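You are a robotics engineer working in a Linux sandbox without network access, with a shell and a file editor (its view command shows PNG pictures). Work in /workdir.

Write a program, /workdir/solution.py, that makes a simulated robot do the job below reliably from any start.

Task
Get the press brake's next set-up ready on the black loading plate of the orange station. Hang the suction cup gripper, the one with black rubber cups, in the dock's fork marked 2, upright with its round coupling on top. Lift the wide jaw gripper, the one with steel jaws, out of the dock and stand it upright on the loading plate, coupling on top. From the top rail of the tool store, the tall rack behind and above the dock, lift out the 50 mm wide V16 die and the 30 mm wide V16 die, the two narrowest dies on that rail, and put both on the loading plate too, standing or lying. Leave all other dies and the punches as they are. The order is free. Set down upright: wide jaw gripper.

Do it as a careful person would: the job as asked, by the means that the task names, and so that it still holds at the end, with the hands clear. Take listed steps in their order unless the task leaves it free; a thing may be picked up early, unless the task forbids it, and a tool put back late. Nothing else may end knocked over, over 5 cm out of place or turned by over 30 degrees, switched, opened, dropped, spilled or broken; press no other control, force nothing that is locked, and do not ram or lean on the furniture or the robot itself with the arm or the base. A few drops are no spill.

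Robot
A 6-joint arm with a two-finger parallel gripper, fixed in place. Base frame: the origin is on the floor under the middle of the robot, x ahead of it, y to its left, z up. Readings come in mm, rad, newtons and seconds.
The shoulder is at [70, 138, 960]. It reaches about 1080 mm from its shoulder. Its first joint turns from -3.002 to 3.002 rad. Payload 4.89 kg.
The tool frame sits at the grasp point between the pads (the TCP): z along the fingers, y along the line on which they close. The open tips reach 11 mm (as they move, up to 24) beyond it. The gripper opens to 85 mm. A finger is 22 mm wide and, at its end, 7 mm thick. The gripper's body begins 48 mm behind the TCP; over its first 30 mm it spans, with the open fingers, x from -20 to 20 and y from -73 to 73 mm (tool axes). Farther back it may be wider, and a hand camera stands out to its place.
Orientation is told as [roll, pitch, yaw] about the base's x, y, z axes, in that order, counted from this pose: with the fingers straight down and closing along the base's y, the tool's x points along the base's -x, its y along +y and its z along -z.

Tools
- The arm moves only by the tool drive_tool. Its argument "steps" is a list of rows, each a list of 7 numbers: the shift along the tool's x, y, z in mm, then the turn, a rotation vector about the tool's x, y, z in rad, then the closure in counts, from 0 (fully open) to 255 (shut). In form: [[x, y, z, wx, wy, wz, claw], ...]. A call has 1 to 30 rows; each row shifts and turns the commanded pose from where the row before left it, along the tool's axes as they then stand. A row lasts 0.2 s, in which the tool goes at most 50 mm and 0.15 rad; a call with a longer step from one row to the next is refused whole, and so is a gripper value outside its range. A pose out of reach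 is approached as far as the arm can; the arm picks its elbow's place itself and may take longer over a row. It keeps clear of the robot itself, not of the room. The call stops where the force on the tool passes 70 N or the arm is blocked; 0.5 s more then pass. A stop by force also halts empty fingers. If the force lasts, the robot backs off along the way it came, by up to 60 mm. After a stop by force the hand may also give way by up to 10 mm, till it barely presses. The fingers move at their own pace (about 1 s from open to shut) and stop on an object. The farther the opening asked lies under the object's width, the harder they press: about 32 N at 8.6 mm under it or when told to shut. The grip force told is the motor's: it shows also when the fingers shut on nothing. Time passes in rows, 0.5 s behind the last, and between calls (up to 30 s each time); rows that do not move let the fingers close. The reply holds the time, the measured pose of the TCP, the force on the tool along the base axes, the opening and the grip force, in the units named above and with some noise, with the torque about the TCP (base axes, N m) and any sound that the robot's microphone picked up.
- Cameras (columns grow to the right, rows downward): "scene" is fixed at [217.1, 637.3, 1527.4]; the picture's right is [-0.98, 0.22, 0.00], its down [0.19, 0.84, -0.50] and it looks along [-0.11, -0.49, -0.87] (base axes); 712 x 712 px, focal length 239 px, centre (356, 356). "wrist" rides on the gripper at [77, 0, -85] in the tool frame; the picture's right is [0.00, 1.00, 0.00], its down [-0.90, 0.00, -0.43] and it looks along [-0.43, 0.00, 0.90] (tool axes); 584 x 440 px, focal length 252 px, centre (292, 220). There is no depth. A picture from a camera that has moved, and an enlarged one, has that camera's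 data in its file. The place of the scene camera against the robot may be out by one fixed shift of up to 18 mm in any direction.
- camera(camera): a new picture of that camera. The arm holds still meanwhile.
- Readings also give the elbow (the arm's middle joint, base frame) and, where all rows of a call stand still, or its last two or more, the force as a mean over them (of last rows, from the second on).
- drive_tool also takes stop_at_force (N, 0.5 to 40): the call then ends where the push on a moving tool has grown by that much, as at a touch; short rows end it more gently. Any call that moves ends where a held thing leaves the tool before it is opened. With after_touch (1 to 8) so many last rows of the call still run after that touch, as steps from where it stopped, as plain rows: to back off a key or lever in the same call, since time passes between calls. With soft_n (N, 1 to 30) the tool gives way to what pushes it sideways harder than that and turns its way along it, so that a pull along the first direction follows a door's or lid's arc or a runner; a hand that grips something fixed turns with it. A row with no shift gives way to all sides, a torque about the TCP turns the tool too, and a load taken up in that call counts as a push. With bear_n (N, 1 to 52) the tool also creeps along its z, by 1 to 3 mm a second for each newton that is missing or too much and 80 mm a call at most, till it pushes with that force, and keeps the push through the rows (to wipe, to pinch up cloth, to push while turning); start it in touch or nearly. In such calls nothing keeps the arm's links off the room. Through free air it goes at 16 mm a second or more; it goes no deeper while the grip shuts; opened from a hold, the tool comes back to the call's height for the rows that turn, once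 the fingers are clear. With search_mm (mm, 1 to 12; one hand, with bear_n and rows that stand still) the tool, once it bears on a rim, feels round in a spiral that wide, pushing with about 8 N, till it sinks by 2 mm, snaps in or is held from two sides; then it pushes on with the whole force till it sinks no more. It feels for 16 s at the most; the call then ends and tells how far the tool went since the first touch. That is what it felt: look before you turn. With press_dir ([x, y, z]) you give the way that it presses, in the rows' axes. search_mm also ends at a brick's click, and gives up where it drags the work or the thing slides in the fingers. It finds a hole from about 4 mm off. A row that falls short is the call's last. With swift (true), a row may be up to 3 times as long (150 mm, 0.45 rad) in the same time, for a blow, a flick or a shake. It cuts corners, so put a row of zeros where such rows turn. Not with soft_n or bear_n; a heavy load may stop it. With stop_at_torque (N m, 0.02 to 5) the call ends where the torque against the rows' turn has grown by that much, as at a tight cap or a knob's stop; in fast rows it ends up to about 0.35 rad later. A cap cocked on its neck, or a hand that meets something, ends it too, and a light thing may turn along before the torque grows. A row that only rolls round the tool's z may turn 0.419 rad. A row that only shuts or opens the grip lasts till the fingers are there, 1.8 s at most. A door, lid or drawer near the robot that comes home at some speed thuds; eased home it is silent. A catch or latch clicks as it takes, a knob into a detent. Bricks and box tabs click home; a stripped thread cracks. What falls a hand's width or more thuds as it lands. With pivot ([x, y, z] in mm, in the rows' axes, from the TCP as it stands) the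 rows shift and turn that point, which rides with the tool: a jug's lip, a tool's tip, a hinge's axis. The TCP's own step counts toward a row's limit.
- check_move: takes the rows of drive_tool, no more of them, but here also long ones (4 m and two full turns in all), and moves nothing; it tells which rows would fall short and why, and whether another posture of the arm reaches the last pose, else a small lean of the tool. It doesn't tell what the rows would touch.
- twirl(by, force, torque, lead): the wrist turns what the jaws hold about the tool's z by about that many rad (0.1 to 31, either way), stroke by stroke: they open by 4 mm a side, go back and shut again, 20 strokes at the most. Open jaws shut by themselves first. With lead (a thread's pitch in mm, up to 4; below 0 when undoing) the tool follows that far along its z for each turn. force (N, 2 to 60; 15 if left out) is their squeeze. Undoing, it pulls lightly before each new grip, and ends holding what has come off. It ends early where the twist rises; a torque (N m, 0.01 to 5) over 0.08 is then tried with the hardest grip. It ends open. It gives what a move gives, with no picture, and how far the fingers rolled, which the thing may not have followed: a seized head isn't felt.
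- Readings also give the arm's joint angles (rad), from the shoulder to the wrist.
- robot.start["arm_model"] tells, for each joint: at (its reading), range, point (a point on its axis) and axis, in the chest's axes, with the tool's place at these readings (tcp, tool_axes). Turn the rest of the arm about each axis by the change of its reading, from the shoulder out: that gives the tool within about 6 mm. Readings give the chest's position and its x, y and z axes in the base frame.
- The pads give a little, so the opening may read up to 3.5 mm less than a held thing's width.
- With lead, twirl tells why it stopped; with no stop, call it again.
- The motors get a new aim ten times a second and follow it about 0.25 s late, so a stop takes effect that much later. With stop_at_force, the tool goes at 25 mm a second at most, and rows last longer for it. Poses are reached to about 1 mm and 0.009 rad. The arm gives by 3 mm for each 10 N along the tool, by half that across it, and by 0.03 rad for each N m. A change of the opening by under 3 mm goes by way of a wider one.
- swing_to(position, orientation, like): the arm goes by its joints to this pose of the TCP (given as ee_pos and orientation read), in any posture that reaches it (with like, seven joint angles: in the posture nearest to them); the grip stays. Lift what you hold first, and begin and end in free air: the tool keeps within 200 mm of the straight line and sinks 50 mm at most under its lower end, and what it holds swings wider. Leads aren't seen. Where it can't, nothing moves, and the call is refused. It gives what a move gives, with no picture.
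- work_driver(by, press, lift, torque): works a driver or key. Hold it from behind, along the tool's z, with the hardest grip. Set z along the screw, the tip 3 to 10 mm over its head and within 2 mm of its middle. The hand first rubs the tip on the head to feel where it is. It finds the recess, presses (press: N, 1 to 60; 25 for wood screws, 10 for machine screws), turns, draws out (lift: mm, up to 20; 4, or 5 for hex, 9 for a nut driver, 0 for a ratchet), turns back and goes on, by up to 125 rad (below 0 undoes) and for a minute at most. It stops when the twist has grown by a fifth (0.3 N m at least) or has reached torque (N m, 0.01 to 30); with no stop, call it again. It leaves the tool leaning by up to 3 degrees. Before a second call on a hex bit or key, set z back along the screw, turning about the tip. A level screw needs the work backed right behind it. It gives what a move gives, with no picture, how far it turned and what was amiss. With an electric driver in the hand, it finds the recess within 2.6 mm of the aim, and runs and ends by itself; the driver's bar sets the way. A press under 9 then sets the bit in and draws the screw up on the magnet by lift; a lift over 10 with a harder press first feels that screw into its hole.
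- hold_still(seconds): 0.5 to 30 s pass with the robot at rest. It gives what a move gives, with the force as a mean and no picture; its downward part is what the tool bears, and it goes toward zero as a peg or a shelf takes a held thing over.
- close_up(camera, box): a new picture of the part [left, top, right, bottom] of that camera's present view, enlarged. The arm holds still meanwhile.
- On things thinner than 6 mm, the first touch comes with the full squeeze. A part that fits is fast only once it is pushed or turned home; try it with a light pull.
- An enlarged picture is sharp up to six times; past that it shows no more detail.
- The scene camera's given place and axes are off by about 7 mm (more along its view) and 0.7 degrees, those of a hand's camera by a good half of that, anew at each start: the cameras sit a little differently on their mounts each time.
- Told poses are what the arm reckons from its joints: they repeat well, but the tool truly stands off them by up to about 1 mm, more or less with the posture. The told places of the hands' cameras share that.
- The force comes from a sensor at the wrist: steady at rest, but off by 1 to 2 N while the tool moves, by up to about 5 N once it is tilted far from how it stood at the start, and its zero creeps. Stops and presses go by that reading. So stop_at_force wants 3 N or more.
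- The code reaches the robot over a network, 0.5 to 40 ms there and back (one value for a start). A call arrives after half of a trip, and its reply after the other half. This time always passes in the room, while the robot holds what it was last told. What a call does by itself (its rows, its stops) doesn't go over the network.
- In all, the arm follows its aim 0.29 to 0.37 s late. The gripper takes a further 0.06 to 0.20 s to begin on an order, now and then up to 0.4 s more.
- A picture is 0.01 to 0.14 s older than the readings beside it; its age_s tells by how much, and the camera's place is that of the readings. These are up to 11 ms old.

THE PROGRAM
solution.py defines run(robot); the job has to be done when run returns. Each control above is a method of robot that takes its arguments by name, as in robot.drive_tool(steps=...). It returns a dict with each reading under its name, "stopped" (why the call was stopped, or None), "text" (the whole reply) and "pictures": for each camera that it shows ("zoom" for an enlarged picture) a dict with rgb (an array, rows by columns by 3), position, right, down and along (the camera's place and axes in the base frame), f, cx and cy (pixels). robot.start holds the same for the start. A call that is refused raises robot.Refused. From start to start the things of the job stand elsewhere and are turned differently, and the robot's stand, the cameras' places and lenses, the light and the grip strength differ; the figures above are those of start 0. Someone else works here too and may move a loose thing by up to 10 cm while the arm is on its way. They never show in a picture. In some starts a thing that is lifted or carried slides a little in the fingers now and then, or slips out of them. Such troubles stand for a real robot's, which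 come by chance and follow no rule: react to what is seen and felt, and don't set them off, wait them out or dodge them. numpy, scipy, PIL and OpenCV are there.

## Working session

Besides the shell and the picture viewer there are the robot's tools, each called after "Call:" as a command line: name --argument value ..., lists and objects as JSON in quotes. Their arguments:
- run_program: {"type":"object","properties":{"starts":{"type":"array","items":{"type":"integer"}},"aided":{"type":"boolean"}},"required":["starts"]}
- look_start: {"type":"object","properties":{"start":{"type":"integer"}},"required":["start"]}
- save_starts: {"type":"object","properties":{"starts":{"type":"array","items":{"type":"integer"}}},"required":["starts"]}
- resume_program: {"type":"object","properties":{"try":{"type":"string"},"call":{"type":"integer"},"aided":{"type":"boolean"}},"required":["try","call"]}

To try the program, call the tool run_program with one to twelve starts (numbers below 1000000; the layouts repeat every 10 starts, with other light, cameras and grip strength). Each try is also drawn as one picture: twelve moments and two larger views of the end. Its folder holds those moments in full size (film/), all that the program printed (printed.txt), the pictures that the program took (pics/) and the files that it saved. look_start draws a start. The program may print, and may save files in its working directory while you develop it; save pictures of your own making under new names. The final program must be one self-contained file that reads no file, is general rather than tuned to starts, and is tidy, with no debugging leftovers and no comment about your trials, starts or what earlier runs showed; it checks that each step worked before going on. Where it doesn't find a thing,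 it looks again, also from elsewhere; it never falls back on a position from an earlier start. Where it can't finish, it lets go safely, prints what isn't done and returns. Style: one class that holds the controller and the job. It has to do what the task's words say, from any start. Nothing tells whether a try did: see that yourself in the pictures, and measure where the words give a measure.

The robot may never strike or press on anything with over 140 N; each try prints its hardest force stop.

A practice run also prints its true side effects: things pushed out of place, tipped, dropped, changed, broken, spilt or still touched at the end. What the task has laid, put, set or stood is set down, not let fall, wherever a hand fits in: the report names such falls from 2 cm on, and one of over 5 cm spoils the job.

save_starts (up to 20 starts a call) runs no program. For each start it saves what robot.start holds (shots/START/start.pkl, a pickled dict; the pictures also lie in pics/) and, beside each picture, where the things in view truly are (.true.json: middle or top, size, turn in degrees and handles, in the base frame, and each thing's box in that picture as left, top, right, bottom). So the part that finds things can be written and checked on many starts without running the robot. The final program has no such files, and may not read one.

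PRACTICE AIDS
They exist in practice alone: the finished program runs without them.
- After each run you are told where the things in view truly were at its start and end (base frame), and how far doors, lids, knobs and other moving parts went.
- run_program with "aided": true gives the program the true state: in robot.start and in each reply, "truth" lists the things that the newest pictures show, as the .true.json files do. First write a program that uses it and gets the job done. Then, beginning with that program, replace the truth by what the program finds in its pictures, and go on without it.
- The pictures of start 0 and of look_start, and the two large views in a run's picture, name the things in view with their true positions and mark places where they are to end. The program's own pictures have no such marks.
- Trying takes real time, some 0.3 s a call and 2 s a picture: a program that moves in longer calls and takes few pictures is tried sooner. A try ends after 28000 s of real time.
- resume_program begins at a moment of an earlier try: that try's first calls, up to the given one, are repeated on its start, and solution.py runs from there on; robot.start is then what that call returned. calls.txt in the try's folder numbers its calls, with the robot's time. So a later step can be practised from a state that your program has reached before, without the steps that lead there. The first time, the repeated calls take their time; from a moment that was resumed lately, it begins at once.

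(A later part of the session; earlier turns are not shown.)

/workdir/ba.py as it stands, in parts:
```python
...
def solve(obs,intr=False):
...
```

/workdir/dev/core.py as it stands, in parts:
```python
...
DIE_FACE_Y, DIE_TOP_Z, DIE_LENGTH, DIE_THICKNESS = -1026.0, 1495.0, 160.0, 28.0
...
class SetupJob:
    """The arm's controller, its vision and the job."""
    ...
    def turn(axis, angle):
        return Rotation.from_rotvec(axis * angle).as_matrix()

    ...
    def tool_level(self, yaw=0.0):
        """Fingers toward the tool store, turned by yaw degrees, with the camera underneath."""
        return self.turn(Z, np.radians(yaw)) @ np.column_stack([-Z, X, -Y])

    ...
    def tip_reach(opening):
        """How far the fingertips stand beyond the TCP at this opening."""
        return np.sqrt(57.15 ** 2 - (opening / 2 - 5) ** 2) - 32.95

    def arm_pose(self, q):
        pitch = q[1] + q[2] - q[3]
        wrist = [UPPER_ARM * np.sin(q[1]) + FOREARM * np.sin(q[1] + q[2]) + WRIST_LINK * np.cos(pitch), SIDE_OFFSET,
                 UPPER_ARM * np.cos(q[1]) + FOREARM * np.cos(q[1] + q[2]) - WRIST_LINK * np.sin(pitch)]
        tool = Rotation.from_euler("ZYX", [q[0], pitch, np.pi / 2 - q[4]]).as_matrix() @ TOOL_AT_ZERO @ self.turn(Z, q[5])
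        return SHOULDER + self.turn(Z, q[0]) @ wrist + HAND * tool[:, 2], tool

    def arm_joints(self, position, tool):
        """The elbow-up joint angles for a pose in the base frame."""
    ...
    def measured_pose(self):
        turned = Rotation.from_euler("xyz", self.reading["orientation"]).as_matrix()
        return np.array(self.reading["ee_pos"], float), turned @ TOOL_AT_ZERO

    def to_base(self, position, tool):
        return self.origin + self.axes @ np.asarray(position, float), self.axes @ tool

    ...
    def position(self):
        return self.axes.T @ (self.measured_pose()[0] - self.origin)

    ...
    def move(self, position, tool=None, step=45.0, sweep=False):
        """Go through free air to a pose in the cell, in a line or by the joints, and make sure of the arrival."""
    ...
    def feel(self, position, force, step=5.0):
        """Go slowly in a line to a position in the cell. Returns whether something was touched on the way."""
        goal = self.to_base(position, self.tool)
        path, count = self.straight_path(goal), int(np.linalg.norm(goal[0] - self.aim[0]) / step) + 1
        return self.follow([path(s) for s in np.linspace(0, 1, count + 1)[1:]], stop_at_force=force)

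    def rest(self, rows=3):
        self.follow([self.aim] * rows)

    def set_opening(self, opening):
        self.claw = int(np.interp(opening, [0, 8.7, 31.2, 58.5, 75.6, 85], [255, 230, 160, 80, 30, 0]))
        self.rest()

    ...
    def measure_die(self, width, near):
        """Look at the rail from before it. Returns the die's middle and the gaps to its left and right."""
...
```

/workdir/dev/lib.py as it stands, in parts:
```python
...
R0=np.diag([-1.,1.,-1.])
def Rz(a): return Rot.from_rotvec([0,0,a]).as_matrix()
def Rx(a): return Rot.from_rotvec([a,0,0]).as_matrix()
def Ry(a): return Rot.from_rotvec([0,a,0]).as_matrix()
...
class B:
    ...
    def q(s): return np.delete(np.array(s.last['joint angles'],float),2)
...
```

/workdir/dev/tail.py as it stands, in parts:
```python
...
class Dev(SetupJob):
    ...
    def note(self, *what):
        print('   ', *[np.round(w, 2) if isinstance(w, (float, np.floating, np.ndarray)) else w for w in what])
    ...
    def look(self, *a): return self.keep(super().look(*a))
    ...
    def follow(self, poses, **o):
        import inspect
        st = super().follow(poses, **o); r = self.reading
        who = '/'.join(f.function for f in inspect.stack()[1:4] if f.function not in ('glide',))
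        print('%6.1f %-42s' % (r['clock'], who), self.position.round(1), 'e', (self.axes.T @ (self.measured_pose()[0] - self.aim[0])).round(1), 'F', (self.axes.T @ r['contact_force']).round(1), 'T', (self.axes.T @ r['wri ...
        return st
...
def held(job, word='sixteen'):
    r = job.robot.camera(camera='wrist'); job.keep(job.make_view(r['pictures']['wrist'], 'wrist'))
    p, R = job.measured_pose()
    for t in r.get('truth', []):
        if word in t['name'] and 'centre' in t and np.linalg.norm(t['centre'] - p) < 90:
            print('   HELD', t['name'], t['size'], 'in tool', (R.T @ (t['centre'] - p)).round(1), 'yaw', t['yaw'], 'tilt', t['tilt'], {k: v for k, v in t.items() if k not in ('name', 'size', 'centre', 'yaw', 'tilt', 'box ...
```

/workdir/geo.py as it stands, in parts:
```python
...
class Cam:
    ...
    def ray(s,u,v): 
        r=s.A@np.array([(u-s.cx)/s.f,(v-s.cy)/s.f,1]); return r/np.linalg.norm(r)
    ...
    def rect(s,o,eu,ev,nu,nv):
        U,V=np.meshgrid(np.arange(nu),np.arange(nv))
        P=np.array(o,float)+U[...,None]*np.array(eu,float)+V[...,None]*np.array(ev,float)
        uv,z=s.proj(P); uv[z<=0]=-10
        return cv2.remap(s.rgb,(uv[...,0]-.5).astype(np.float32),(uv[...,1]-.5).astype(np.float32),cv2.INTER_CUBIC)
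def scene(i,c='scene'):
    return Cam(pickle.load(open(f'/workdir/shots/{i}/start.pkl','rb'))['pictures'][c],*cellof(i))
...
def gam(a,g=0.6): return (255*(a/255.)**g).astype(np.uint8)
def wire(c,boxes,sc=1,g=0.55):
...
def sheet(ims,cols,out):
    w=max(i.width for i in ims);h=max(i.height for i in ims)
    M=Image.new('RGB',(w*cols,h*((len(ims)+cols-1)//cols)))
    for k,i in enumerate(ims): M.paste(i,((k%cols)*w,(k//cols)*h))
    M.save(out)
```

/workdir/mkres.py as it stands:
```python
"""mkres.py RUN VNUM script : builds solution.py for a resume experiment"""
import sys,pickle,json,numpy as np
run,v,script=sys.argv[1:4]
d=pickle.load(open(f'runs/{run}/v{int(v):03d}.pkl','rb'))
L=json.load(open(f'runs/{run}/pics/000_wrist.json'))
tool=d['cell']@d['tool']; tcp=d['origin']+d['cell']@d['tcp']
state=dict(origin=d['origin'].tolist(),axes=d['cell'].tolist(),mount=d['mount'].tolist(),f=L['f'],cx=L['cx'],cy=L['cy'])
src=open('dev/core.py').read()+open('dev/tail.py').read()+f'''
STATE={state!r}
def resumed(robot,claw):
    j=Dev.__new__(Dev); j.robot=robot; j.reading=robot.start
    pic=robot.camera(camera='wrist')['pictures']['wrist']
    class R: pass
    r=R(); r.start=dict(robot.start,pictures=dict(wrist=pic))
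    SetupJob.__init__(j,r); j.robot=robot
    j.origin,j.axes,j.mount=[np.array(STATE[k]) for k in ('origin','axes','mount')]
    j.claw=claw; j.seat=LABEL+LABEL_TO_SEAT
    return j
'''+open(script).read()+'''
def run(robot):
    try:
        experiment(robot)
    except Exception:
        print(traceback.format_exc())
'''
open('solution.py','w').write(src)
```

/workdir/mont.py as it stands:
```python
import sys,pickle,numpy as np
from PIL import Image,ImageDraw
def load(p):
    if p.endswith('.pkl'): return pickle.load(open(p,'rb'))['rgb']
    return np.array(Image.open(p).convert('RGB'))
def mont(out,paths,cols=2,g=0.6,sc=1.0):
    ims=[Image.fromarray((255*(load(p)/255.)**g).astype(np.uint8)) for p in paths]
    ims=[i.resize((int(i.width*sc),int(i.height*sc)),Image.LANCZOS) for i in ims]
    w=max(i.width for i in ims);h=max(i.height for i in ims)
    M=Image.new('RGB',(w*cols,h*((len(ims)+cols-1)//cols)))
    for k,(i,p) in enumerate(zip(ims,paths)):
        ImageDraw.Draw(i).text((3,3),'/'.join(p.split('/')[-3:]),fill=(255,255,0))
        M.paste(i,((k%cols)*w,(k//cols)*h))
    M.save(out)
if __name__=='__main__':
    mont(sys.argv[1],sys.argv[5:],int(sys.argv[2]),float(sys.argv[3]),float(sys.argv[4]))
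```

Call:
run_program --starts '[5]' --aided true

```text
start 5: the program ran to its end; ended at 13 s after 12 calls; force stops 0; side effects: none; picture: runs/026_start5/film.png
truly, at the start (base frame, mm): suction cup gripper middle [766.0, -258.0, 867.0], turned 123.0 degrees; second gripper fork top [8.0, -549.0, 668.0], turned 135.0 degrees; wide jaw gripper middle [115.0, -655.0, 735.0], turned 135.0 degrees; black loading plate top [714.0, -276.0, 800.0], turned 135.0 degrees
truly, at the end (base frame, mm): suction cup gripper middle [766.0, -258.0, 867.0], turned 123.0 degrees; second gripper fork top [8.0, -549.0, 668.0], turned 135.0 degrees; wide jaw gripper middle [115.0, -655.0, 735.0], turned 135.0 degrees; black loading plate top [714.0, -276.0, 800.0], turned 135.0 degrees; vee-sixteen die middle [-315.0, -717.0, 1415.0], turned 135.0 degrees
   5.3 move/run                                   [ 327.8 -335.  1281. ] e [ -2.2  -5.  -19. ] F [ 0.7 -2.2 -1.6] T [ 0.18  0.19 -0.19] w 85.3 0.0  
   6.4 move/run                                   [ 328.9 -334.  1283. ] e [ -1.1  -4.  -17. ] F [ 1.2 -2.1 -1.3] T [ 0.14  0.14 -0.15] w 85.3 0.1  
   7.5 move/run                                   [ 329.7 -333.2 1283.5] e [ -0.3  -3.2 -16.5] F [ 1.  -2.9 -1.7] T [ 0.19  0.19 -0.28] w 85.3 0.1  
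the arm fell short of a pose 0, 1316.0]
out of reach, approached as far as the arm can: row 2 (row 2: joint 6 at its end (1 is at the shoulder); short by 3.0 mm and 0.07 rad)
joints allow a turn about the tool's z of: [0.524, 0.0]
chest position: [-0.0, 0.2, 960.1]
chest axes: [[1.0, 0.0, 0.0], [0.0, 1.0, 0.0], [0.0, 0.0, 1.0]]
  pic 1 wrist 252
   8.9 move/run                                   [ 330.  -332.6 1317.4] e [   0.    -2.6 -132.6] F [ 1.3 -2.7 -2. ] T [ 0.17  0.25 -0.27] w 85.3 0.1  
   9.8 move/run                                   [ 329.9 -332.4 1324.2] e [  -0.1   -2.4 -125.8] F [ 0.8 -2.4 -2. ] T [ 0.17  0.22 -0.24] w 85.3 0.0  
  10.7 move/run                                   [ 329.9 -332.3 1324.2] e [  -0.1   -2.3 -125.8] F [ 1.3 -2.3 -1.8] T [ 0.15  0.2  -0.2 ] w 85.3 0.1  
the arm fell short of a pose  -195.0, 1301.0]
out of reach, approached as far as the arm can: row 1 (row 1: the arm would meet the robot's body; short by 10.0 mm and 0.017 rad)
joints allow a turn about the tool's z of: [0.0, 0.0]
chest position: [-0.0, 0.2, 960.1]
chest axes: [[1.0, 0.0, 0.0], [0.0, 1.0, 0.0], [0.0, 0.0, 1.0]]
  pic 2 wrist 252
  11.6 move/run                                   [ 325.1 -335.7 1324.8] e [195.1 144.3 -25.2] F [ 1.4 -2.4 -2.1] T [ 0.17  0.26 -0.2 ] w 85.3 0.1  
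  12.5 move/run                                   [ 325.1 -335.6 1324.9] e [195.1 144.4 -25.1] F [ 1.7 -2.4 -1.7] T [ 0.15  0.21 -0.2 ] w 85.3 0.0  
  13.4 move/run                                   [ 325.1 -335.6 1324.9] e [195.1 144.4 -25.1] F [ 1.3 -2.5 -1.6] T [ 0.15  0.19 -0.21] w 85.3 0.1  
the arm fell short of a pose  -196.1, 1301.9]
out of reach, approached as far as the arm can: row 1 (row 1: the arm would meet the robot's body; short by 12.0 mm and 0.017 rad)
joints allow a turn about the tool's z of: [0.0, 0.0]
chest position: [-0.0, 0.2, 960.1]
chest axes: [[1.0, 0.0, 0.0], [0.0, 1.0, 0.0], [0.0, 0.0, 1.0]]
  pic 3 wrist 252
```

```bash
cd /workdir; python3 mont.py v/a.png 3 0.55 1.0 runs/026_start5/v00*.pkl
```

```text
(no output)
```

View /workdir/v/a.png

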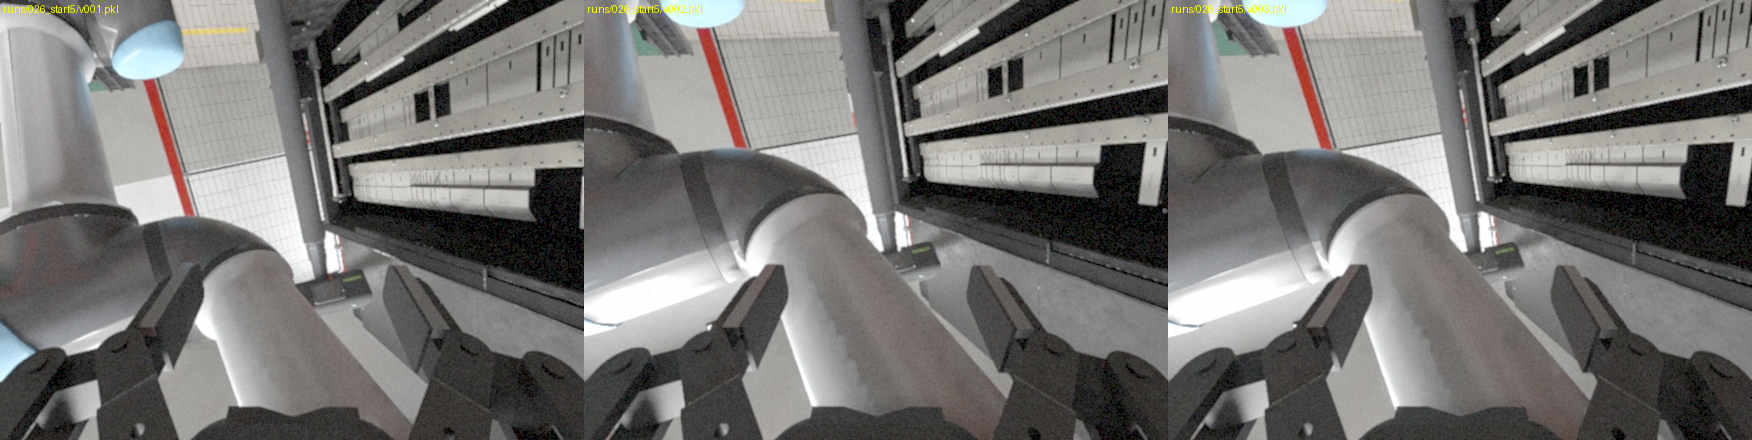

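```bash
cd /workdir; python3 - <<'EOF'
from geo import *
I=np.eye(3);o=np.zeros(3)
w=Cam('runs/026_start5/v001.pkl',o,I)
for s in (5,15):
    c=Cam(pickle.load(open(f'shots/{s}/start.pkl','rb'))['pictures']['scene'],o,I)
    pts={5:[(172,308),(0,118)],15:[(906-712,348),(0,132)]}[s]
    # planes through the mast axis
    n1=np.cross(c.ray(*pts[0]),c.ray(*pts[1])); n2=np.cross(w.ray(277,10),w.ray(314,240))
    d=np.cross(n1,n2); d/=np.linalg.norm(d)
    for z in (800,1200,1600):
        A=np.array([n1[:2],n2[:2]]); b=np.array([n1@c.p-n1[2]*z,n2@w.p-n2[2]*z]); print(s,z,np.linalg.solve(A,b).round(), d.round(3))
P=np.array([-110,-240,0.])
for u,v in [(314,244),(322,281),(300,289),(302,309),(372,293),(367,272)]:
    r=w.ray(u,v); t=np.linalg.norm((P-w.p)[:2])/np.linalg.norm(r[:2]); print((w.p+r*t).round())
print('radius', np.linalg.norm((P-w.p)[:2])*np.arccos(w.ray(281,130)@w.ray(307,126))/2)
EOF
```

```text
5 800 [ -15. -226.] [-0.098  0.073  0.993]
5 1200 [ -54. -196.] [-0.098  0.073  0.993]
5 1600 [ -94. -167.] [-0.098  0.073  0.993]
15 800 [   5. -234.] [-0.048  0.054  0.997]
15 1200 [ -14. -213.] [-0.048  0.054  0.997]
15 1600 [ -33. -191.] [-0.048  0.054  0.997]
[ -87. -174. 1416.]
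[ -88. -176. 1510.]
[ -65. -126. 1519.]
[ -62. -121. 1572.]
[-119. -280. 1556.]
[-119. -276. 1502.]
radius 26.647534429459668
```

```bash
cd /workdir; cat > mast.py <<'EOF'
import numpy as np,sys
sys.path.insert(0,'dev')
from lib import B,Rz,Ry,Rx,R0,Rot
def caps(q):
    A=Rz(q[0]); S=np.array([60,0,960.]); ph=q[1]+q[2]-q[3]
    u=np.array([np.sin(q[1]),0,np.cos(q[1])]); f=np.array([np.sin(q[1]+q[2]),0,np.cos(q[1]+q[2])]); Y=np.array([0,1,0.])
    E=425*u; W1=E+392*f; l=np.array([np.cos(ph),0,-np.sin(ph)]); W2=W1+134*Y; W=W2+100*l
    t=(Ry(ph)@Rx(np.pi/2-q[4])@R0)[:,2]
    C={'upper':(138*Y,138*Y+400*u,50),'elbow':(E+27*Y,E+147*Y,55),'fore':(E+7*Y+10*f,E+7*Y+390*f,38),'w1a':(W1-33*Y,W1+107*Y,38),'w2':(W2-10*l,W2+110*l,40),'hand':(W-20*t,W+190*t,45)}
    return {k:(S+A@a,S+A@b,r) for k,(a,b,r) in C.items()}
def clear(q,m,top=1500,R=27):
    best=(1e9,None)
    for k,(a,b,r) in caps(q).items():
        P=a+np.linspace(0,1,40)[:,None]*(b-a)
        d=np.sqrt(((P[:,:2]-m)**2).sum(1)+np.maximum(P[:,2]-top,0)**2).min()-r-R
        if d<best[0]: best=(d,k)
    return best
if __name__=='__main__':
    from geo import *
    for s,pt in ((5,(172,308)),(15,(194,348))):
        c=Cam(pickle.load(open(f'shots/{s}/start.pkl','rb'))['pictures']['scene'],np.zeros(3),np.eye(3)); print(c.hit(*pt,2,805).round())
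    T={-0.6:[-1.75,-2.05],-0.3:[-1.39,-1.87,-1.93],-0.1:[-1.51,-2.05,-1.93],0.1:[-1.69,-2.05,-2.05,-1.93],0.3:[-1.81,-1.93,-1.93,-1.99],0.5:[-1.99]*4,0.7:[None,-2.05,-2.05,-2.05]}
    for m in ([-100,-200],[-80,-200],[-100,-170]):
        print(m)
        for q2,L in T.items():
            o=[]
            for q23,q1 in zip((0.9,1.5,2.0,2.5),L):
                if q1 is None: continue
                pitch=0 if q23>1.8 else -np.pi/2
                d,k=clear([q1+.03,q2,q23-q2,q23-pitch,np.pi/2,0],np.array(m)); o.append('%5.0f %-6s'%(d,k))
            print(q2,*o)
EOF
python3 mast.py
```

```text
[-108. -137.  805.]
[ -67. -160.  805.]
[-100, -200]
-0.6   125 w1a       37 w1a   
-0.3   134 w1a        9 w1a      -10 w1a   
-0.1   126 fore      -1 fore      26 w1a   
0.1    84 fore      -1 fore      -1 fore      -0 w1a   
0.3    57 fore      29 fore      29 fore      14 fore  
0.5    14 fore      14 fore      14 fore      14 fore  
0.7     6 elbow      6 elbow      6 elbow 
[-80, -200]
-0.6   113 w1a       25 w1a   
-0.3   118 w1a       -5 w1a      -30 w1a   
-0.1   107 fore     -19 fore      10 fore  
0.1    64 fore     -19 fore     -19 fore     -10 w1a   
0.3    37 fore      10 fore      10 fore      -4 fore  
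0.5    -4 fore      -4 fore      -4 fore      -4 fore  
0.7    -8 elbow     -8 elbow     -8 elbow 
[-100, -170]
-0.6   104 w1a       16 w1a   
-0.3   134 w1a       31 w1a        1 w1a   
-0.1   119 fore      12 fore      38 fore  
0.1    86 fore      12 fore      12 fore      25 w1a   
0.3    63 fore      38 fore      38 fore      26 fore  
0.5    26 fore      26 fore      26 fore      26 fore  
0.7    28 elbow     28 elbow     28 elbow 
```

```bash
cd /workdir; cat > ik4.py <<'EOF'
from mast import *
def ik(p,R,flip,back):
    W=p-242*R[:,2]-[60,0,960]; r2=W[0]**2+W[1]**2-134**2
    if r2<=0: return None
    r=np.sqrt(r2)*(-1 if back else 1); q1=np.arctan2(W[1],W[0])-np.arctan2(134,r); q1=(q1+np.pi)%(2*np.pi)-np.pi
    ph,a,c=Rot.from_matrix(Rz(-q1)@R@R0).as_euler('YXZ')
    q5=np.pi/2-a;q6=-c
    if flip: ph+=np.pi; q5=-q5; q6=(q6+2*np.pi)%(2*np.pi)-np.pi
    x=r-100*np.cos(ph); z=W[2]+100*np.sin(ph)
    c3=(x*x+z*z-425**2-392**2)/(2*425*392)
    if abs(c3)>1: return None
    q3=np.arccos(c3); q2=np.arctan2(x,z)-np.arctan2(392*np.sin(q3),425+392*c3)
    q4=(q2+q3-ph+1.3)%(2*np.pi)-1.3
    q=np.array([q1,q2,q3,q4,q5,q6])
    return q if (q[:5]>B.LIM[:5,0]).all() and (q[:5]<B.LIM[:5,1]).all() else None
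LV=np.column_stack([[0,0,-1.],[1,0,0],[0,-1,0]])
if __name__=='__main__':
    np.set_printoptions(precision=2,suppress=True)
    o=np.array([714.,-276,0]);C=Rz(-np.pi/4)
    for x in (-416,-355):
      for z in (1420,1475):
        for pitch in (-45,-30,0,20,40,50,60):
            for flip in (0,1):
                for back in (0,1):
                    q=ik(o+C@[x,-1036,z],C@Rx(np.radians(pitch))@LV,flip,back)
                    if q is not None:
                        d,k=clear(q,np.array([-100,-185]))
                        if d>-25: print(x,z,pitch,'flip',flip,'back',back,q,round(d),k)
EOF
python3 ik4.py
```

```text
-416 1420 -45 flip 0 back 0 [-2.18  0.84  0.9   4.1   1.69 -0.12] 7 elbow
-416 1420 -30 flip 0 back 0 [-2.17  0.66  1.12  3.88  1.73 -0.09] -24 elbow
-416 1475 -45 flip 0 back 0 [-2.18  0.82  0.8   3.98  1.69 -0.12] 3 elbow
-355 1420 -45 flip 0 back 0 [-2.09  0.92  0.75  4.04  1.76 -0.19] 41 elbow
-355 1420 -45 flip 1 back 0 [-2.09  0.47  1.15  0.86 -1.76  2.95] -11 fore
-355 1420 -30 flip 0 back 0 [-2.07  0.74  0.99  3.84  1.82 -0.14] 9 elbow
-355 1420 -30 flip 1 back 0 [-2.07  0.44  1.03  0.44 -1.82  3.  ] -7 fore
-355 1420 0 flip 0 back 0 [-2.06  0.49  1.12  3.18  1.87 -0.  ] -3 fore
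-355 1420 0 flip 1 back 0 [-2.06  0.75  0.13 -0.69 -1.87 -3.14] 15 elbow
-355 1420 20 flip 0 back 0 [-2.06  0.45  0.96  2.61  1.84  0.1 ] -5 fore
-355 1420 40 flip 0 back 0 [-2.08  0.58  0.51  1.94  1.78  0.18] -9 fore
-355 1475 -45 flip 0 back 0 [-2.09  0.91  0.62  3.91  1.76 -0.19] 40 elbow
-355 1475 -45 flip 1 back 0 [-2.09  0.47  1.01  0.71 -1.76  2.95] -11 fore
-355 1475 -30 flip 0 back 0 [-2.07  0.72  0.87  3.71  1.82 -0.14] 7 elbow
-355 1475 -30 flip 1 back 0 [-2.07  0.47  0.85  0.28 -1.82  3.  ] -7 fore
-355 1475 0 flip 0 back 0 [-2.06  0.5   0.97  3.04  1.87 -0.  ] -3 fore
-355 1475 20 flip 0 back 0 [-2.06  0.49  0.75  2.44  1.84  0.1 ] -5 fore
```

```bash
cd /workdir; cat > dev/x1.py <<'EOF'
import re,pickle
def rows_of(path):
    return [[*map(float, a[1].T @ (b[0] - a[0])), *map(float, Rotation.from_matrix(a[1].T @ b[1]).as_rotvec()), 0] for a, b in zip(path, path[1:])]
def run(robot):
    j=SetupJob(robot)
    q0=j.arm_joints(*j.aim); out=[]
    def Q(q1,q2,q3,pitch=-1.0): return np.array([q1,q2,q3,q2+q3-pitch,np.pi/2,0])
    def probe(way,a,b):
        lo,hi=0.,1.
        for it in range(2):
            qs=[q0]
            for w,n in way+[(a+(b-a)*lo,4)]: qs+=[qs[-1]+(w-qs[-1])*s for s in np.linspace(0,1,n+1)[1:]]
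            k=len(qs)-1; S=np.linspace(lo,hi,30-k+1)
            qs+=[a+(b-a)*s for s in S[1:]]
            try: t=robot.check_move(steps=rows_of([j.aim]+[j.arm_pose(q) for q in qs[1:]]))['text']
            except robot.Refused as e: return 'refused'
            m=re.findall(r'row (\d+)',t)
            if not m: return None
            i=int(m[0])-k
            if i<1 or 'body' not in t: return 'early'
            lo,hi=S[i-1],S[i]
        q=a+(b-a)*lo; out.append(q); return q
    for q3 in (0.4,0.8,1.2):
        L=[]
        for q1 in (-2.0,-2.05,-2.1,-2.17,-2.25,-2.35,-2.5):
            q=probe([(Q(-1.4,1.05,q3),5),(Q(q1,1.05,q3),5)],Q(q1,1.05,q3),Q(q1,0.2,q3))
            L.append('%.3f'%q[1] if isinstance(q,np.ndarray) else str(q))
        print('q3',q3,'min q2',*L)
    for q3 in (0.5,0.8,1.2,1.6,2.05):
        L=[]
        for q2 in (-0.1,0.1,0.3,0.44,0.6,0.7):
            p=-1.0 if q3<1.7 else 0
            q=probe([(Q(-1.2,q2,q3,p),5)],Q(-1.2,q2,q3,p),Q(-2.2,q2,q3,p))
            L.append('%.3f'%q[0] if isinstance(q,np.ndarray) else str(q))
        print('q3',q3,'min q1',*L)
    pickle.dump(out,open('bound.pkl','wb'))
EOF
cat dev/core.py dev/x1.py > solution.py
```

```text
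(no output)
```

Call:
run_program --starts '[5]' --aided true

```text
start 5: the program ran to its end; ended at 0 s after 101 calls; force stops 0; side effects: none; picture: runs/027_start5/film.png
truly, at the start (base frame, mm): suction cup gripper middle [766.0, -258.0, 867.0], turned 123.0 degrees; second gripper fork top [8.0, -549.0, 668.0], turned 135.0 degrees; wide jaw gripper middle [115.0, -655.0, 735.0], turned 135.0 degrees; black loading plate top [714.0, -276.0, 800.0], turned 135.0 degrees
truly, at the end (base frame, mm): suction cup gripper middle [766.0, -258.0, 867.0], turned 123.0 degrees; second gripper fork top [8.0, -549.0, 668.0], turned 135.0 degrees; wide jaw gripper middle [115.0, -655.0, 735.0], turned 135.0 degrees; black loading plate top [714.0, -276.0, 800.0], turned 135.0 degrees
q3 0.4 min q2 0.662 0.731 0.781 0.831 0.864 0.881 0.851
q3 0.8 min q2 0.665 0.738 early 0.834 0.867 0.884 0.854
q3 1.2 min q2 0.665 early 0.781 0.828 0.861 0.874 0.844
q3 0.5 min q1 None -1.449 -1.769 None -1.976 -2.025
q3 0.8 min q1 -1.660 -1.633 -1.910 -1.921 -1.976 -2.021
q3 1.2 min q1 -1.604 None -1.901 -1.923 -1.976 -2.025
q3 1.6 min q1 -2.005 -2.000 -1.903 -1.919 -1.978 -2.032
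q3 2.05 min q1 -1.935 -2.003 -1.930 -1.903 -1.978 -2.048
```

```bash
cd /workdir; ls -t dev; for f in dev/e[5-9].py dev/e1[0-2].py; do [ -f $f ] && { echo "== $f"; cut -c1-170 $f | head -40; }; done 2>/dev/null | head -170
```

```text
x1.py
tail.py
core.py
e7.py
e6.py
e5.py
lib.py
e4.py
e3.py
e2.py
e1.py
== dev/e5.py
def run(robot):
    b=B(robot); b.cell()
    def D(deg,tilt=0):
        a=np.radians(deg); x=np.array([np.cos(a),np.sin(a),0]); t=np.radians(tilt)
        return frame(np.array([0,0,-np.cos(t)])-x*np.sin(t),x)
    def view(name,target,dist,R,half=None,zt=None):
        al=R@np.array([-0.43,0,0.903])
        p=np.array(target)-al*dist-R@np.array([77,0,-85])
        b.jgo(p,R); b.go(p,R,tail=1); r=b.snap(name)
        for k,(t,h) in enumerate(zt or []): b.zoom(name+'_z%d'%k,t,h,pic=r['pictures']['wrist'])
    b.jgo([-150,-350,1150],D(180))
    for i,(deg,tilt,d) in enumerate([(180,0,380),(270,0,360),(330,0,360),(240,-25,340),(120,-10,380),(75,0,380),(270,20,380)]):
        view('p%d'%i,[25,5,800],d,D(deg,tilt),zt=[([25,5,800],110)])
    b.jgo([-150,-350,1150],D(180))
    for i,(deg,tilt,d) in enumerate([(90,0,300),(180,0,300),(45,0,300),(135,15,280),(80,25,300),(0,-10,300)]):
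        view('k%d'%i,[-230,-710,780],d,D(deg,tilt),zt=[([-306,-720,780],70),([-155,-710,770],70)])
    b.jgo([-300,-600,1150],D(100))
    for i,(p,z) in enumerate([([-380,-820,1400],[0,-1,0]),([-380,-850,1480],[0,-1,-0.4]),([-450,-850,1420],[0.4,-1,0]),([-300,-850,1420],[-0.4,-1,0])]):
        R=frame(z,[0,0,-1]); b.jgo(p,R); b.go(p,R,tail=1); r=b.snap('r%d'%i); b.zoom('r%d_z0'%i,[-380,-1026,1400],110,pic=r['pictures']['wrist'])
== dev/e6.py
def run(robot):
    b=B(robot); b.cell()
    b.jgo([-300,-600,1150],frame([0,0,-1],[0,1,0]))
    b.jgo([-380,-820,1400],frame([0,-1,0],[0,0,-1]))
    def chk(p,R):
        P=b.o+b.C@np.array(p,float); RR=b.C@R; p0,Ra=b.pose()
        r=robot.check_move(steps=[[*map(float,Ra.T@(P-p0)),*map(float,Rot.from_matrix(Ra.T@RR).as_rotvec()),0]])
        print(p,R[:,2].round(2),b.ik(P,RR).round(2),{k:v for k,v in r.items() if k!='truth'})
    chk([-380,-850,1480],frame([0,-1,-0.4],[0,0,-1]))
    chk([-450,-850,1420],frame([0.4,-1,0],[0,0,-1]))
    chk([-364,-1038,1383],frame([0.73,-1,0],[0,0,-1]))
    chk([-416,-1028,1460],frame([0,-1,0],[0,0,-1]))
    chk([-416,-850,1460],frame([0,-1,0],[0,0,-1]))
    b.jgo([-200,-450,1300],frame([0,0,-1],[-1,0,0]))
    b.jgo([0,-310,1500],frame([1,0,0.2],[0,0,-1]))
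    b.snap('s','scene')
== dev/e7.py
def run(robot):
    b=B(robot); b.C=np.eye(3); b.o=np.array([700,260,0.]); b.claw=255
    def D(deg):
        a=np.radians(deg); return frame([0,0,-1],[np.cos(a),np.sin(a),0])
    b.go([5,70,1100],D(270))
    for k,deg in enumerate((270,225,180,135)):
        b.jgo([-200,30,1350],D(deg)); b.rest()
        b.zoom('w%d'%k,[-200,30,1290],65,cam='scene')
```

```bash
cd /workdir; grep -h "touch\|slide \|dies" runs/018_start37/printed.txt | cut -c1-110 | head -60
```

```text
    dies [[-429.6, -401.9], [-379.2, -331.4], [-326.5, -228.9], [-224.0, -200.0]]
    dies [[-379.2, -331.6], [-326.6, -229.0], [-224.1, -200.0]]
    touch [ -326.31 -1025.94  1382.67]
    slide [ -326.31 -1026.51  1382.77] [5.53 6.21 1.2 ] None
    slide [ -330.9  -1027.7   1383.37] [6.23 7.63 1.  ] None
    slide [ -334.16 -1027.27  1383.57] [6.52 6.92 1.1 ] None
    slide [ -338.89 -1027.34  1383.27] [6.37 6.92 2.  ] None
    slide [ -348.94 -1027.46  1383.37] [7.44 7.27 1.  ] None
    slide [ -358.62 -1027.38  1383.77] [7.08 7.48 0.7 ] None
    dies [[-379.8, -332.1], [-326.2, -228.6], [-223.8, -200.0]]
    touch [ -326.8  -1026.29  1382.67]
    slide [ -326.87 -1026.65  1382.77] [5.67 5.79 1.2 ] None
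    slide [ -330.9  -1028.13  1382.47] [6.59 6.28 1.2 ] None
    slide [ -334.72 -1027.27  1383.17] [6.16 6.71 1.  ] None
    slide [ -338.89 -1027.48  1383.07] [6.94 7.48 2.9 ] None
    slide [ -349.36 -1027.6   1383.27] [7.79 7.62 1.2 ] None
    slide [ -358.76 -1027.38  1382.97] [6.58 5.58 1.6 ] None
    dies [[-380.2, -332.6], [-326.6, -228.9], [-224.1, -200.0]]
    touch [ -326.52 -1026.44  1383.27]
    slide [ -326.52 -1026.72  1383.47] [5.6  5.86 1.1 ] None
    slide [ -330.83 -1028.48  1383.47] [6.16 6.   1.2 ] None
    slide [ -333.24 -1028.62  1383.87] [10.33  6.77  2.9 ] None
    slide [ -338.26 -1027.55  1383.87] [6.8  7.06 1.7 ] None
    slide [ -348.79 -1027.32  1383.67] [7.15 6.99 2.5 ] None
    slide [ -358.2  -1027.66  1383.77] [6.73 6.42 2.7 ] None
    dies [[-382.9, -335.1], [-326.6, -228.9], [-223.9, -200.0]]
    touch [ -330.9  -1027.98  1382.87]
    slide [ -330.84 -1028.76  1383.57] [2.06 4.31 1.9 ] None
    slide [ -332.89 -1030.24  1383.77] [ 7.29  7.41 -0.4 ] None
    slide [ -336.   -1030.38  1384.37] [10.9   6.21  2.8 ] None
    slide [ -339.82 -1030.94  1384.67] [10.76  6.91  2.8 ] None
    slide [ -349.93 -1031.    1384.57] [11.96  5.99  4.2 ] None
    slide [ -359.69 -1031.41  1384.67] [11.32  6.49  4.2 ] None
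    dies [[-411.4, -363.8], [-326.2, -228.4], [-223.6, -200.0]]
```

```bash
cd /workdir; python3 - <<'EOF'
from geo import *
boxes=[((-431,-1054,1335),(-401,-1026,1495)),((-380,-1054,1335),(-330,-1026,1495)),((-130,-960,900),(-80,-900,1400)),((-230,-870,1320),(-120,-760,1440))]
ims=[wire(scene(i),boxes,1.0) for i in (6,7,2,20)]
sheet(ims,2,'v/a.png')
EOF
```

```text
(no output)
```

View /workdir/v/a.png

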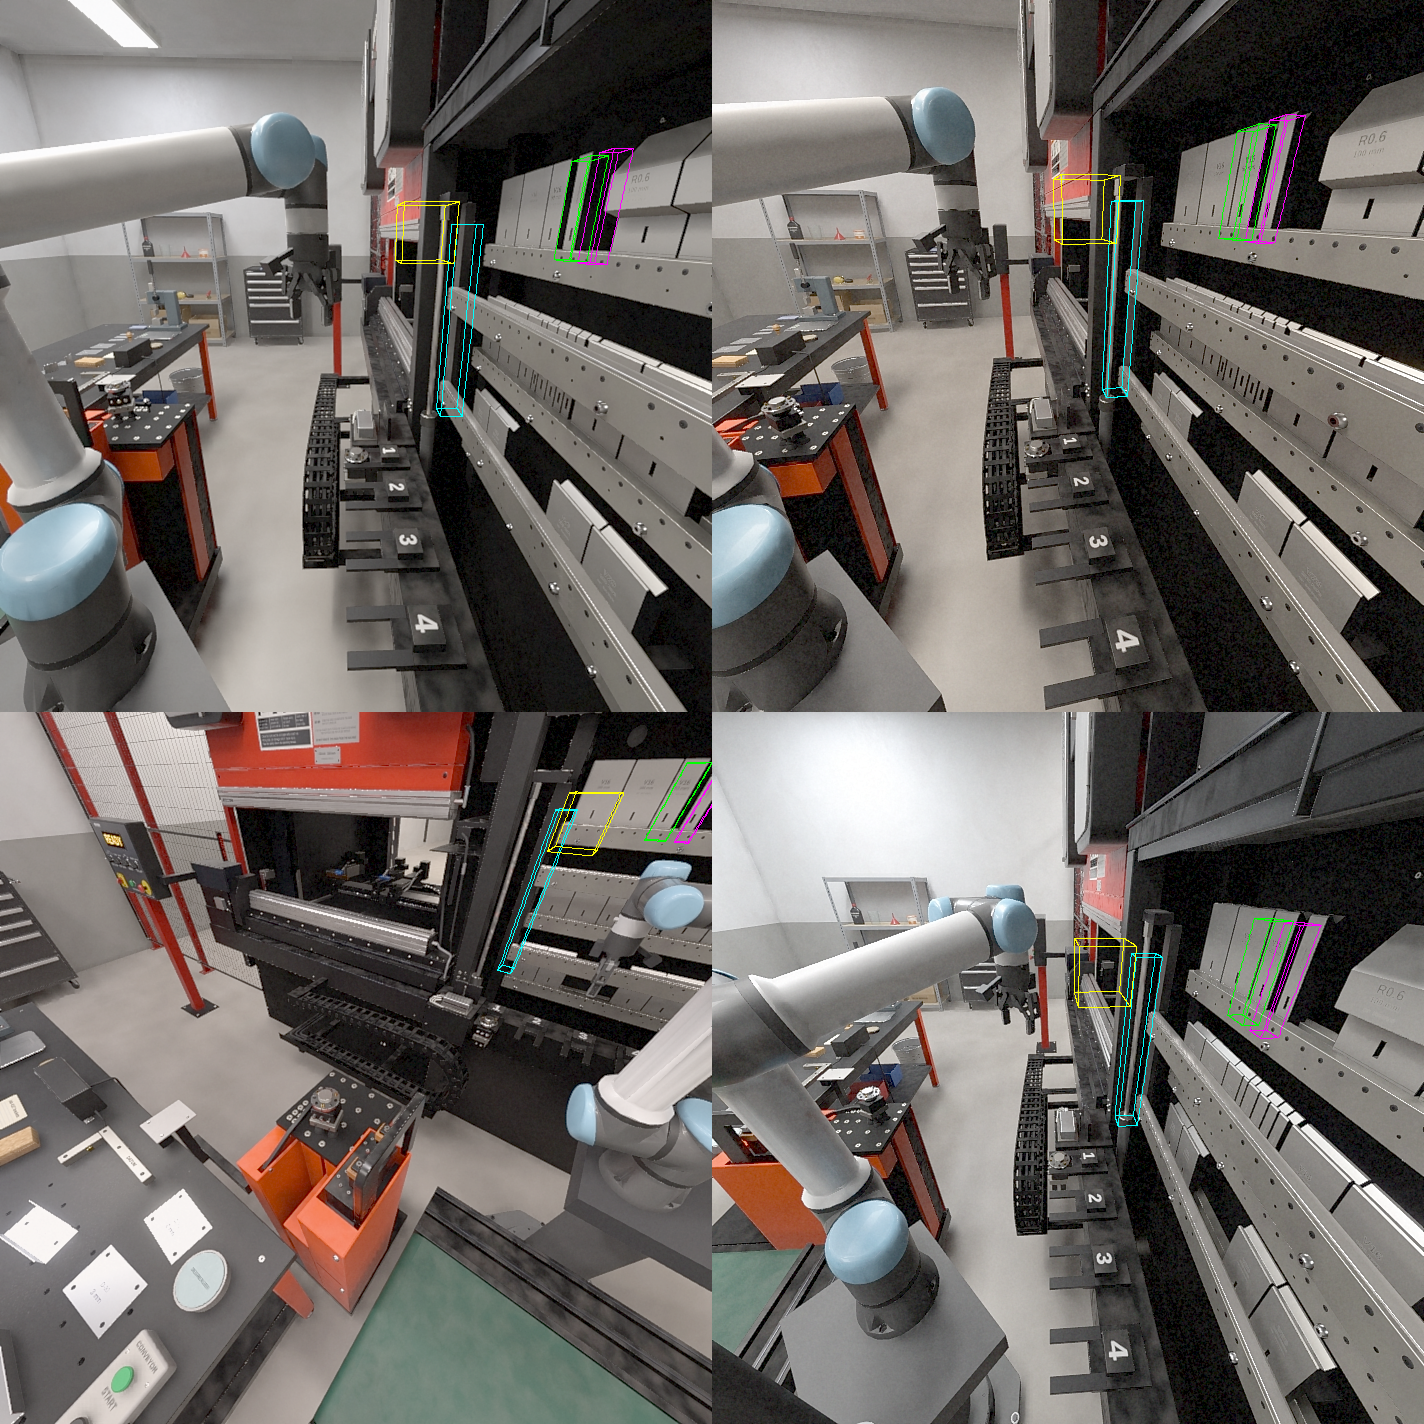

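```bash
cd /workdir; grep -n "close_up" runs/018_start30/calls.txt | tail -4; cat > dev/x1.py <<'EOF'
def push(j,edge,distance):
    tool=j.tool_level(-36); j.set_opening(0)
    corner=tool@[0,7,j.tip_reach(0)]
    start=np.array([edge+3,DIE_FACE_Y,DIE_TOP_Z-112])-corner
    j.move(start+70*Y,tool,sweep=True); j.move(start+10*Y,step=20); j.rest(4)
    base=j.axes.T@j.reading['mean force']; print('base',base)
    j.feel(start-8*Y,3,step=1.0); print('touch',j.position+corner)
    along,press=tool.T@-X,[float(v) for v in tool.T@-Y]
    for stride in [0.0]+[0.2]*3+[0.5]*10:
        rows=[[*map(float,stride*along),0,0,0,j.claw]]*20
        j.reading=j.robot.drive_tool(steps=rows if stride else rows[:5],bear_n=float(np.clip(base[1]+10,1,52)),press_dir=press)
        j.note('slide',j.position+corner,j.axes.T@j.reading['contact_force']-base,j.reading['stopped'])
        if j.reading['stopped'] or start[0]-j.position[0]>distance+3: break
    j.aim=j.measured_pose()[0],j.aim[1]; j.look()
    j.move(j.position+tool@[0,0,-25],step=10); j.move(j.position+50*Y)
def experiment(robot):
    j=resumed(robot,0)
    push(j,-330,24)
    j.set_opening(85)
    m,l,r=j.measure_die(50,-370)
    grasp=np.array([m,DIE_FACE_Y-DIE_THICKNESS+j.tip_reach(50),1419])
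    j.set_opening(59); j.move(grasp+40*Y); j.feel(grasp,5); j.set_opening(0); held(j)
    piv=np.array([m-25,grasp[1],1357]); T=j.tool_level()
    def rolled(a,lift=0):
        R=j.turn(Y,-np.radians(a)); return j.to_base(piv+R@(grasp-piv)+lift*Z,R@T)
    j.follow([rolled(a) for a in np.linspace(0,35,21)[1:]],stop_at_force=30); held(j)
    j.follow([rolled(35,h) for h in np.linspace(0,36,13)[1:]],stop_at_force=30); held(j)
    j.move(j.position+130*Y,step=20); held(j)
    j.move([-380,-850,1430],j.turn(Y,-np.radians(90))@T,step=25); held(j); print(j.reading['joint angles'])
EOF
python3 mkres.py 018_start30 19 dev/x1.py
```

```text
63:63 116.6 s close_up
82:82 156.4 s close_up
87:87 169.7 s close_up
104:104 214.5 s close_up
```

Call:
resume_program --try "018_start30" --call 87 --aided true

```text
start 30: the program ran to its end; ended at 226 s after 27 calls; force stops 0; side effects: top die is still touched; picture: runs/028_start30/film.png
truly, at the start (base frame, mm): suction cup gripper middle [244.0, 607.0, 867.0], turned -162.0 degrees; second gripper fork top [443.0, -98.0, 668.0], turned -135.0 degrees; wide jaw gripper middle [549.0, 9.0, 735.0], turned -135.0 degrees; black loading plate top [170.0, 608.0, 800.0], turned -135.0 degrees; vee-sixteen die middle [654.0, -379.0, 1415.0], turned -135.0 degrees; vee-sixteen die middle [611.0, -421.0, 1415.0], turned -135.0 degrees
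truly, at the end (base frame, mm): suction cup gripper middle [443.0, -96.0, 735.0], turned 135.0 degrees; second gripper fork top [443.0, -98.0, 668.0], turned -135.0 degrees; wide jaw gripper middle [549.0, 9.0, 735.0], turned -135.0 degrees; vee-sixteen die middle [657.0, -384.0, 1416.0], turned -135.0 degrees; vee-sixteen die middle [226.0, 625.0, 814.0], turned 45.0 degrees; vee-sixteen die middle [709.0, -324.0, 1415.0], turned -135.0 degrees; vee-sixteen die middle [781.0, -251.0, 1415.0], turned -135.0 degrees; gooseneck punch middle [499.0, -518.0, 1415.0], turned -135.0 degrees; vee-twenty die middle [654.0, -378.0, 1151.0], turned -135.0 degrees; vee-twenty die middle [630.0, -403.0, 1151.0], turned -135.0 degrees; vee-twenty die middle [612.0, -421.0, 1151.0], turned -135.0 degrees; vee-twenty die middle [709.0, -323.0, 1151.0], turned -135.0 degrees; vee-twenty die middle [590.0, -442.0, 1151.0], turned -135.0 degrees; vee-twenty die middle [573.0, -460.0, 1151.0], turned -135.0 degrees; vee-twenty die middle [557.0, -476.0, 1151.0], turned -135.0 degrees; gooseneck punch middle [427.0, -590.0, 1415.0], turned -135.0 degrees
truly, parts that move: thickness feeler arm turns from 0 (shut) to 40 (open) degrees: -0 at the start, -0 to -0 on the way, -0 at the end
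e [0.1 0.1 0. ] F [ 3.2 -0.1 -0.3] T [ 0.05  0.12 -0.36] w 85.1 0.0  
 216.6 move/measure_die                           [-369.4 -899.9 1459.8] e [ 0.6  0.1 -0.2] F [ 2.8 -0.1  0.5] T [ 0.14  0.08 -0.4 ] w 85.1 0.0  
  pic 2 wrist 325
    dies [[-381.9, -333.9], [-327.9, -229.4], [-224.4, -200.0]]
 218.2 rest/set_opening/experiment                [-369.4 -899.8 1460.1] e [0.6 0.2 0.1] F [ 3.5 -0.1  0.6] T [ 0.16  0.04 -0.49] w 59.1 0.0  
 220.3 move/experiment                            [-357.6 -993.1 1418.7] e [ 0.2  0.3 -0.3] F [3.1 0.4 0.2] T [ 0.1   0.1  -0.43] w 59.1 0.0  
 221.9 feel/experiment/run                        [ -358.  -1008.   1418.8] e [0. 0. 0.] F [3.3 1.8 1. ] T [ 0.13  0.08 -0.48] w 59.1 0.4 stopped in row 6: the force on the tool changed by as much a 
 224.1 rest/set_opening/experiment                [ -358.5 -1007.8  1419.1] e [-0.4  0.3  0.3] F [2.7 3.7 0.5] T [ 0.14  0.07 -0.43] w 0.0 13.5  
  pic 3 wrist 252
   HELD vee-sixteen die [50.0, 28.0, 160.0] in tool [ 4.5  1.2 38.9] yaw -135.0 tilt 5 {'foot_top_z': [1335.0, 1497.0]}
   HELD vee-sixteen die [100.0, 28.0, 160.0] in tool [ 5.6 80.4 33.4] yaw -135.0 tilt 0 {'foot_top_z': [1335.0, 1495.0]}
 225.5 experiment/run/<module>                    [ -358.5 -1007.9  1419.2] e [0. 0. 0.] F [3.5 4.  1.4] T [ 0.11  0.05 -0.43] w 0.0 13.9 stopped in row 1: the force on the tool changed by as much a 
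  pic 4 wrist 252
   HELD vee-sixteen die [50.0, 28.0, 160.0] in tool [ 4.4  1.2 38.8] yaw -135.0 tilt 5 {'foot_top_z': [1335.0, 1497.0]}
   HELD vee-sixteen die [100.0, 28.0, 160.0] in tool [ 5.7 80.4 33.3] yaw -135.0 tilt 0 {'foot_top_z': [1335.0, 1495.0]}
Traceback (most recent call last):
  File "solution.py", line 741, in run
    experiment(robot)
    ~~~~~~~~~~^^^^^^^
  File "solution.py", line 735, in experiment
    j.follow([rolled(35,h) for h in np.linspace(0,36,13)[1:]],stop_at_force=30); held(j)
    ~~~~~~~~^^^^^^^^^^^^^^^^^^^^^^^^^^^^^^^^^^^^^^^^^^^^^^^^^^^^^^^^^^^^^^^^^^^
  File "solution.py", line 682, in follow
    st = super().follow(poses, **o); r = self.reading
  File "solution.py", line 132, in follow
    self.reading = self.robot.drive_tool(steps=rows, **options)
                   ~~~~~~~~~~~~~~~~~~~~~^^^^^^^^^^^^^^^^^^^^^^^
Refused: row 1 steps farther than a row can; nothing moved
```

```bash
cd /workdir; cut -c1-24,50-170 runs/028_start30/printed.txt | head -8;  grep "slide\|touch\|base\|dies" runs/028_start30/printed.txt; python3 mont.py v/a.png 4 0.6 0.6 runs/028_start30/v00*.pkl
```

```text
 172.2 rest/set_opening/ [-390.1 -899.4 1459.1] e [-0.1 -0.1  0. ] F [3.3 0.1 0.4] T [ 0.11  0.08 -0.46] w 0.0 19.3  
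 174.6 move/push         [-318.5 -932.7 1383.4] e [ 0.1 -0.2  0.4] F [ 3.7  0.3 -0.4] T [-0.01  0.13 -0.4 ] w 0.0 19.4  
 176.8 move/push         [-318.7 -992.9 1383.3] e [-0.2 -0.4  0.3] F [ 3.   0.5 -0.3] T [ 0.05  0.11 -0.31] w 0.0 19.6  
 178.2 rest/push/experim [-318.7 -992.9 1383.3] e [-0.1 -0.4  0.3] F [ 3.3  1.1 -0.6] T [ 0.01  0.13 -0.29] w 0.0 19.3  
base [ 3.32  0.97 -0.47]
 181.6 feel/push/experim [ -318.8 -1005.2  1383.6] e [0. 0. 0.] F [ 3.3  0.5 -0.6] T [-0.01  0.13 -0.38] w 0.0 18.8 stopped in row 14: the force 
touch [ -327.21 -1028.75
    slide [ -327.07 -1024  -0.53] None
base [ 3.32  0.97 -0.47]
touch [ -327.21 -1028.75  1383.59]
    slide [ -327.07 -1029.46  1384.09] [-0.25 10.4  -0.53] None
    slide [ -329.62 -1030.16  1383.99] [ 4.06  9.33 -0.53] None
    slide [ -332.09 -1030.08  1383.89] [ 6.47 10.74  0.77] None
    slide [ -336.9  -1029.79  1383.69] [6.39 9.11 1.57] None
    slide [ -346.94 -1030.19  1384.39] [6.18 9.75 1.07] None
    slide [ -357.2  -1030.94  1384.59] [ 7.1  10.81  1.17] None
    dies [[-381.9, -333.9], [-327.9, -229.4], [-224.4, -200.0]]
```

View /workdir/v/a.png

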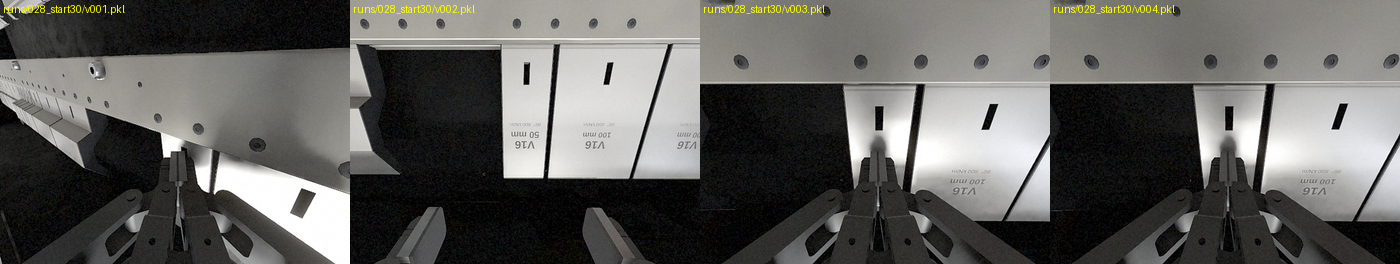

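```bash
cd /workdir; python3 - <<'EOF'
from geo import *
ims=[]
for f in ('runs/028_start30/v002.pkl','runs/028_start30/v003.pkl','runs/018_start30/v015.pkl'):
    d=pickle.load(open(f,'rb')); c=Cam(d,d['origin'],d['cell']); m=d['mount']
    c.p=c.p+c.A@m[3:]; c.A=c.A@Rot.from_rotvec(m[:3]).as_matrix()
    im=c.rect((-450,-1026,1510),(.25,0,0),(0,0,-.25),600,720)
    im=Image.fromarray(gam(im,0.8)); dr=ImageDraw.Draw(im)
    for z in range(1340,1510,10): dr.line([(0,(1510-z)*4),(10,(1510-z)*4)],fill=(0,255,0)); dr.text((12,(1510-z)*4-5),str(z),fill=(0,255,0))
    for x in range(-450,-300,10): dr.line([((x+450)*4,0),((x+450)*4,10)],fill=(0,255,0)); dr.text(((x+450)*4,12),str(x),fill=(0,255,0))
    ims.append(im)
sheet(ims,3,'v/a.png')
EOF
```

```text
(no output)
```

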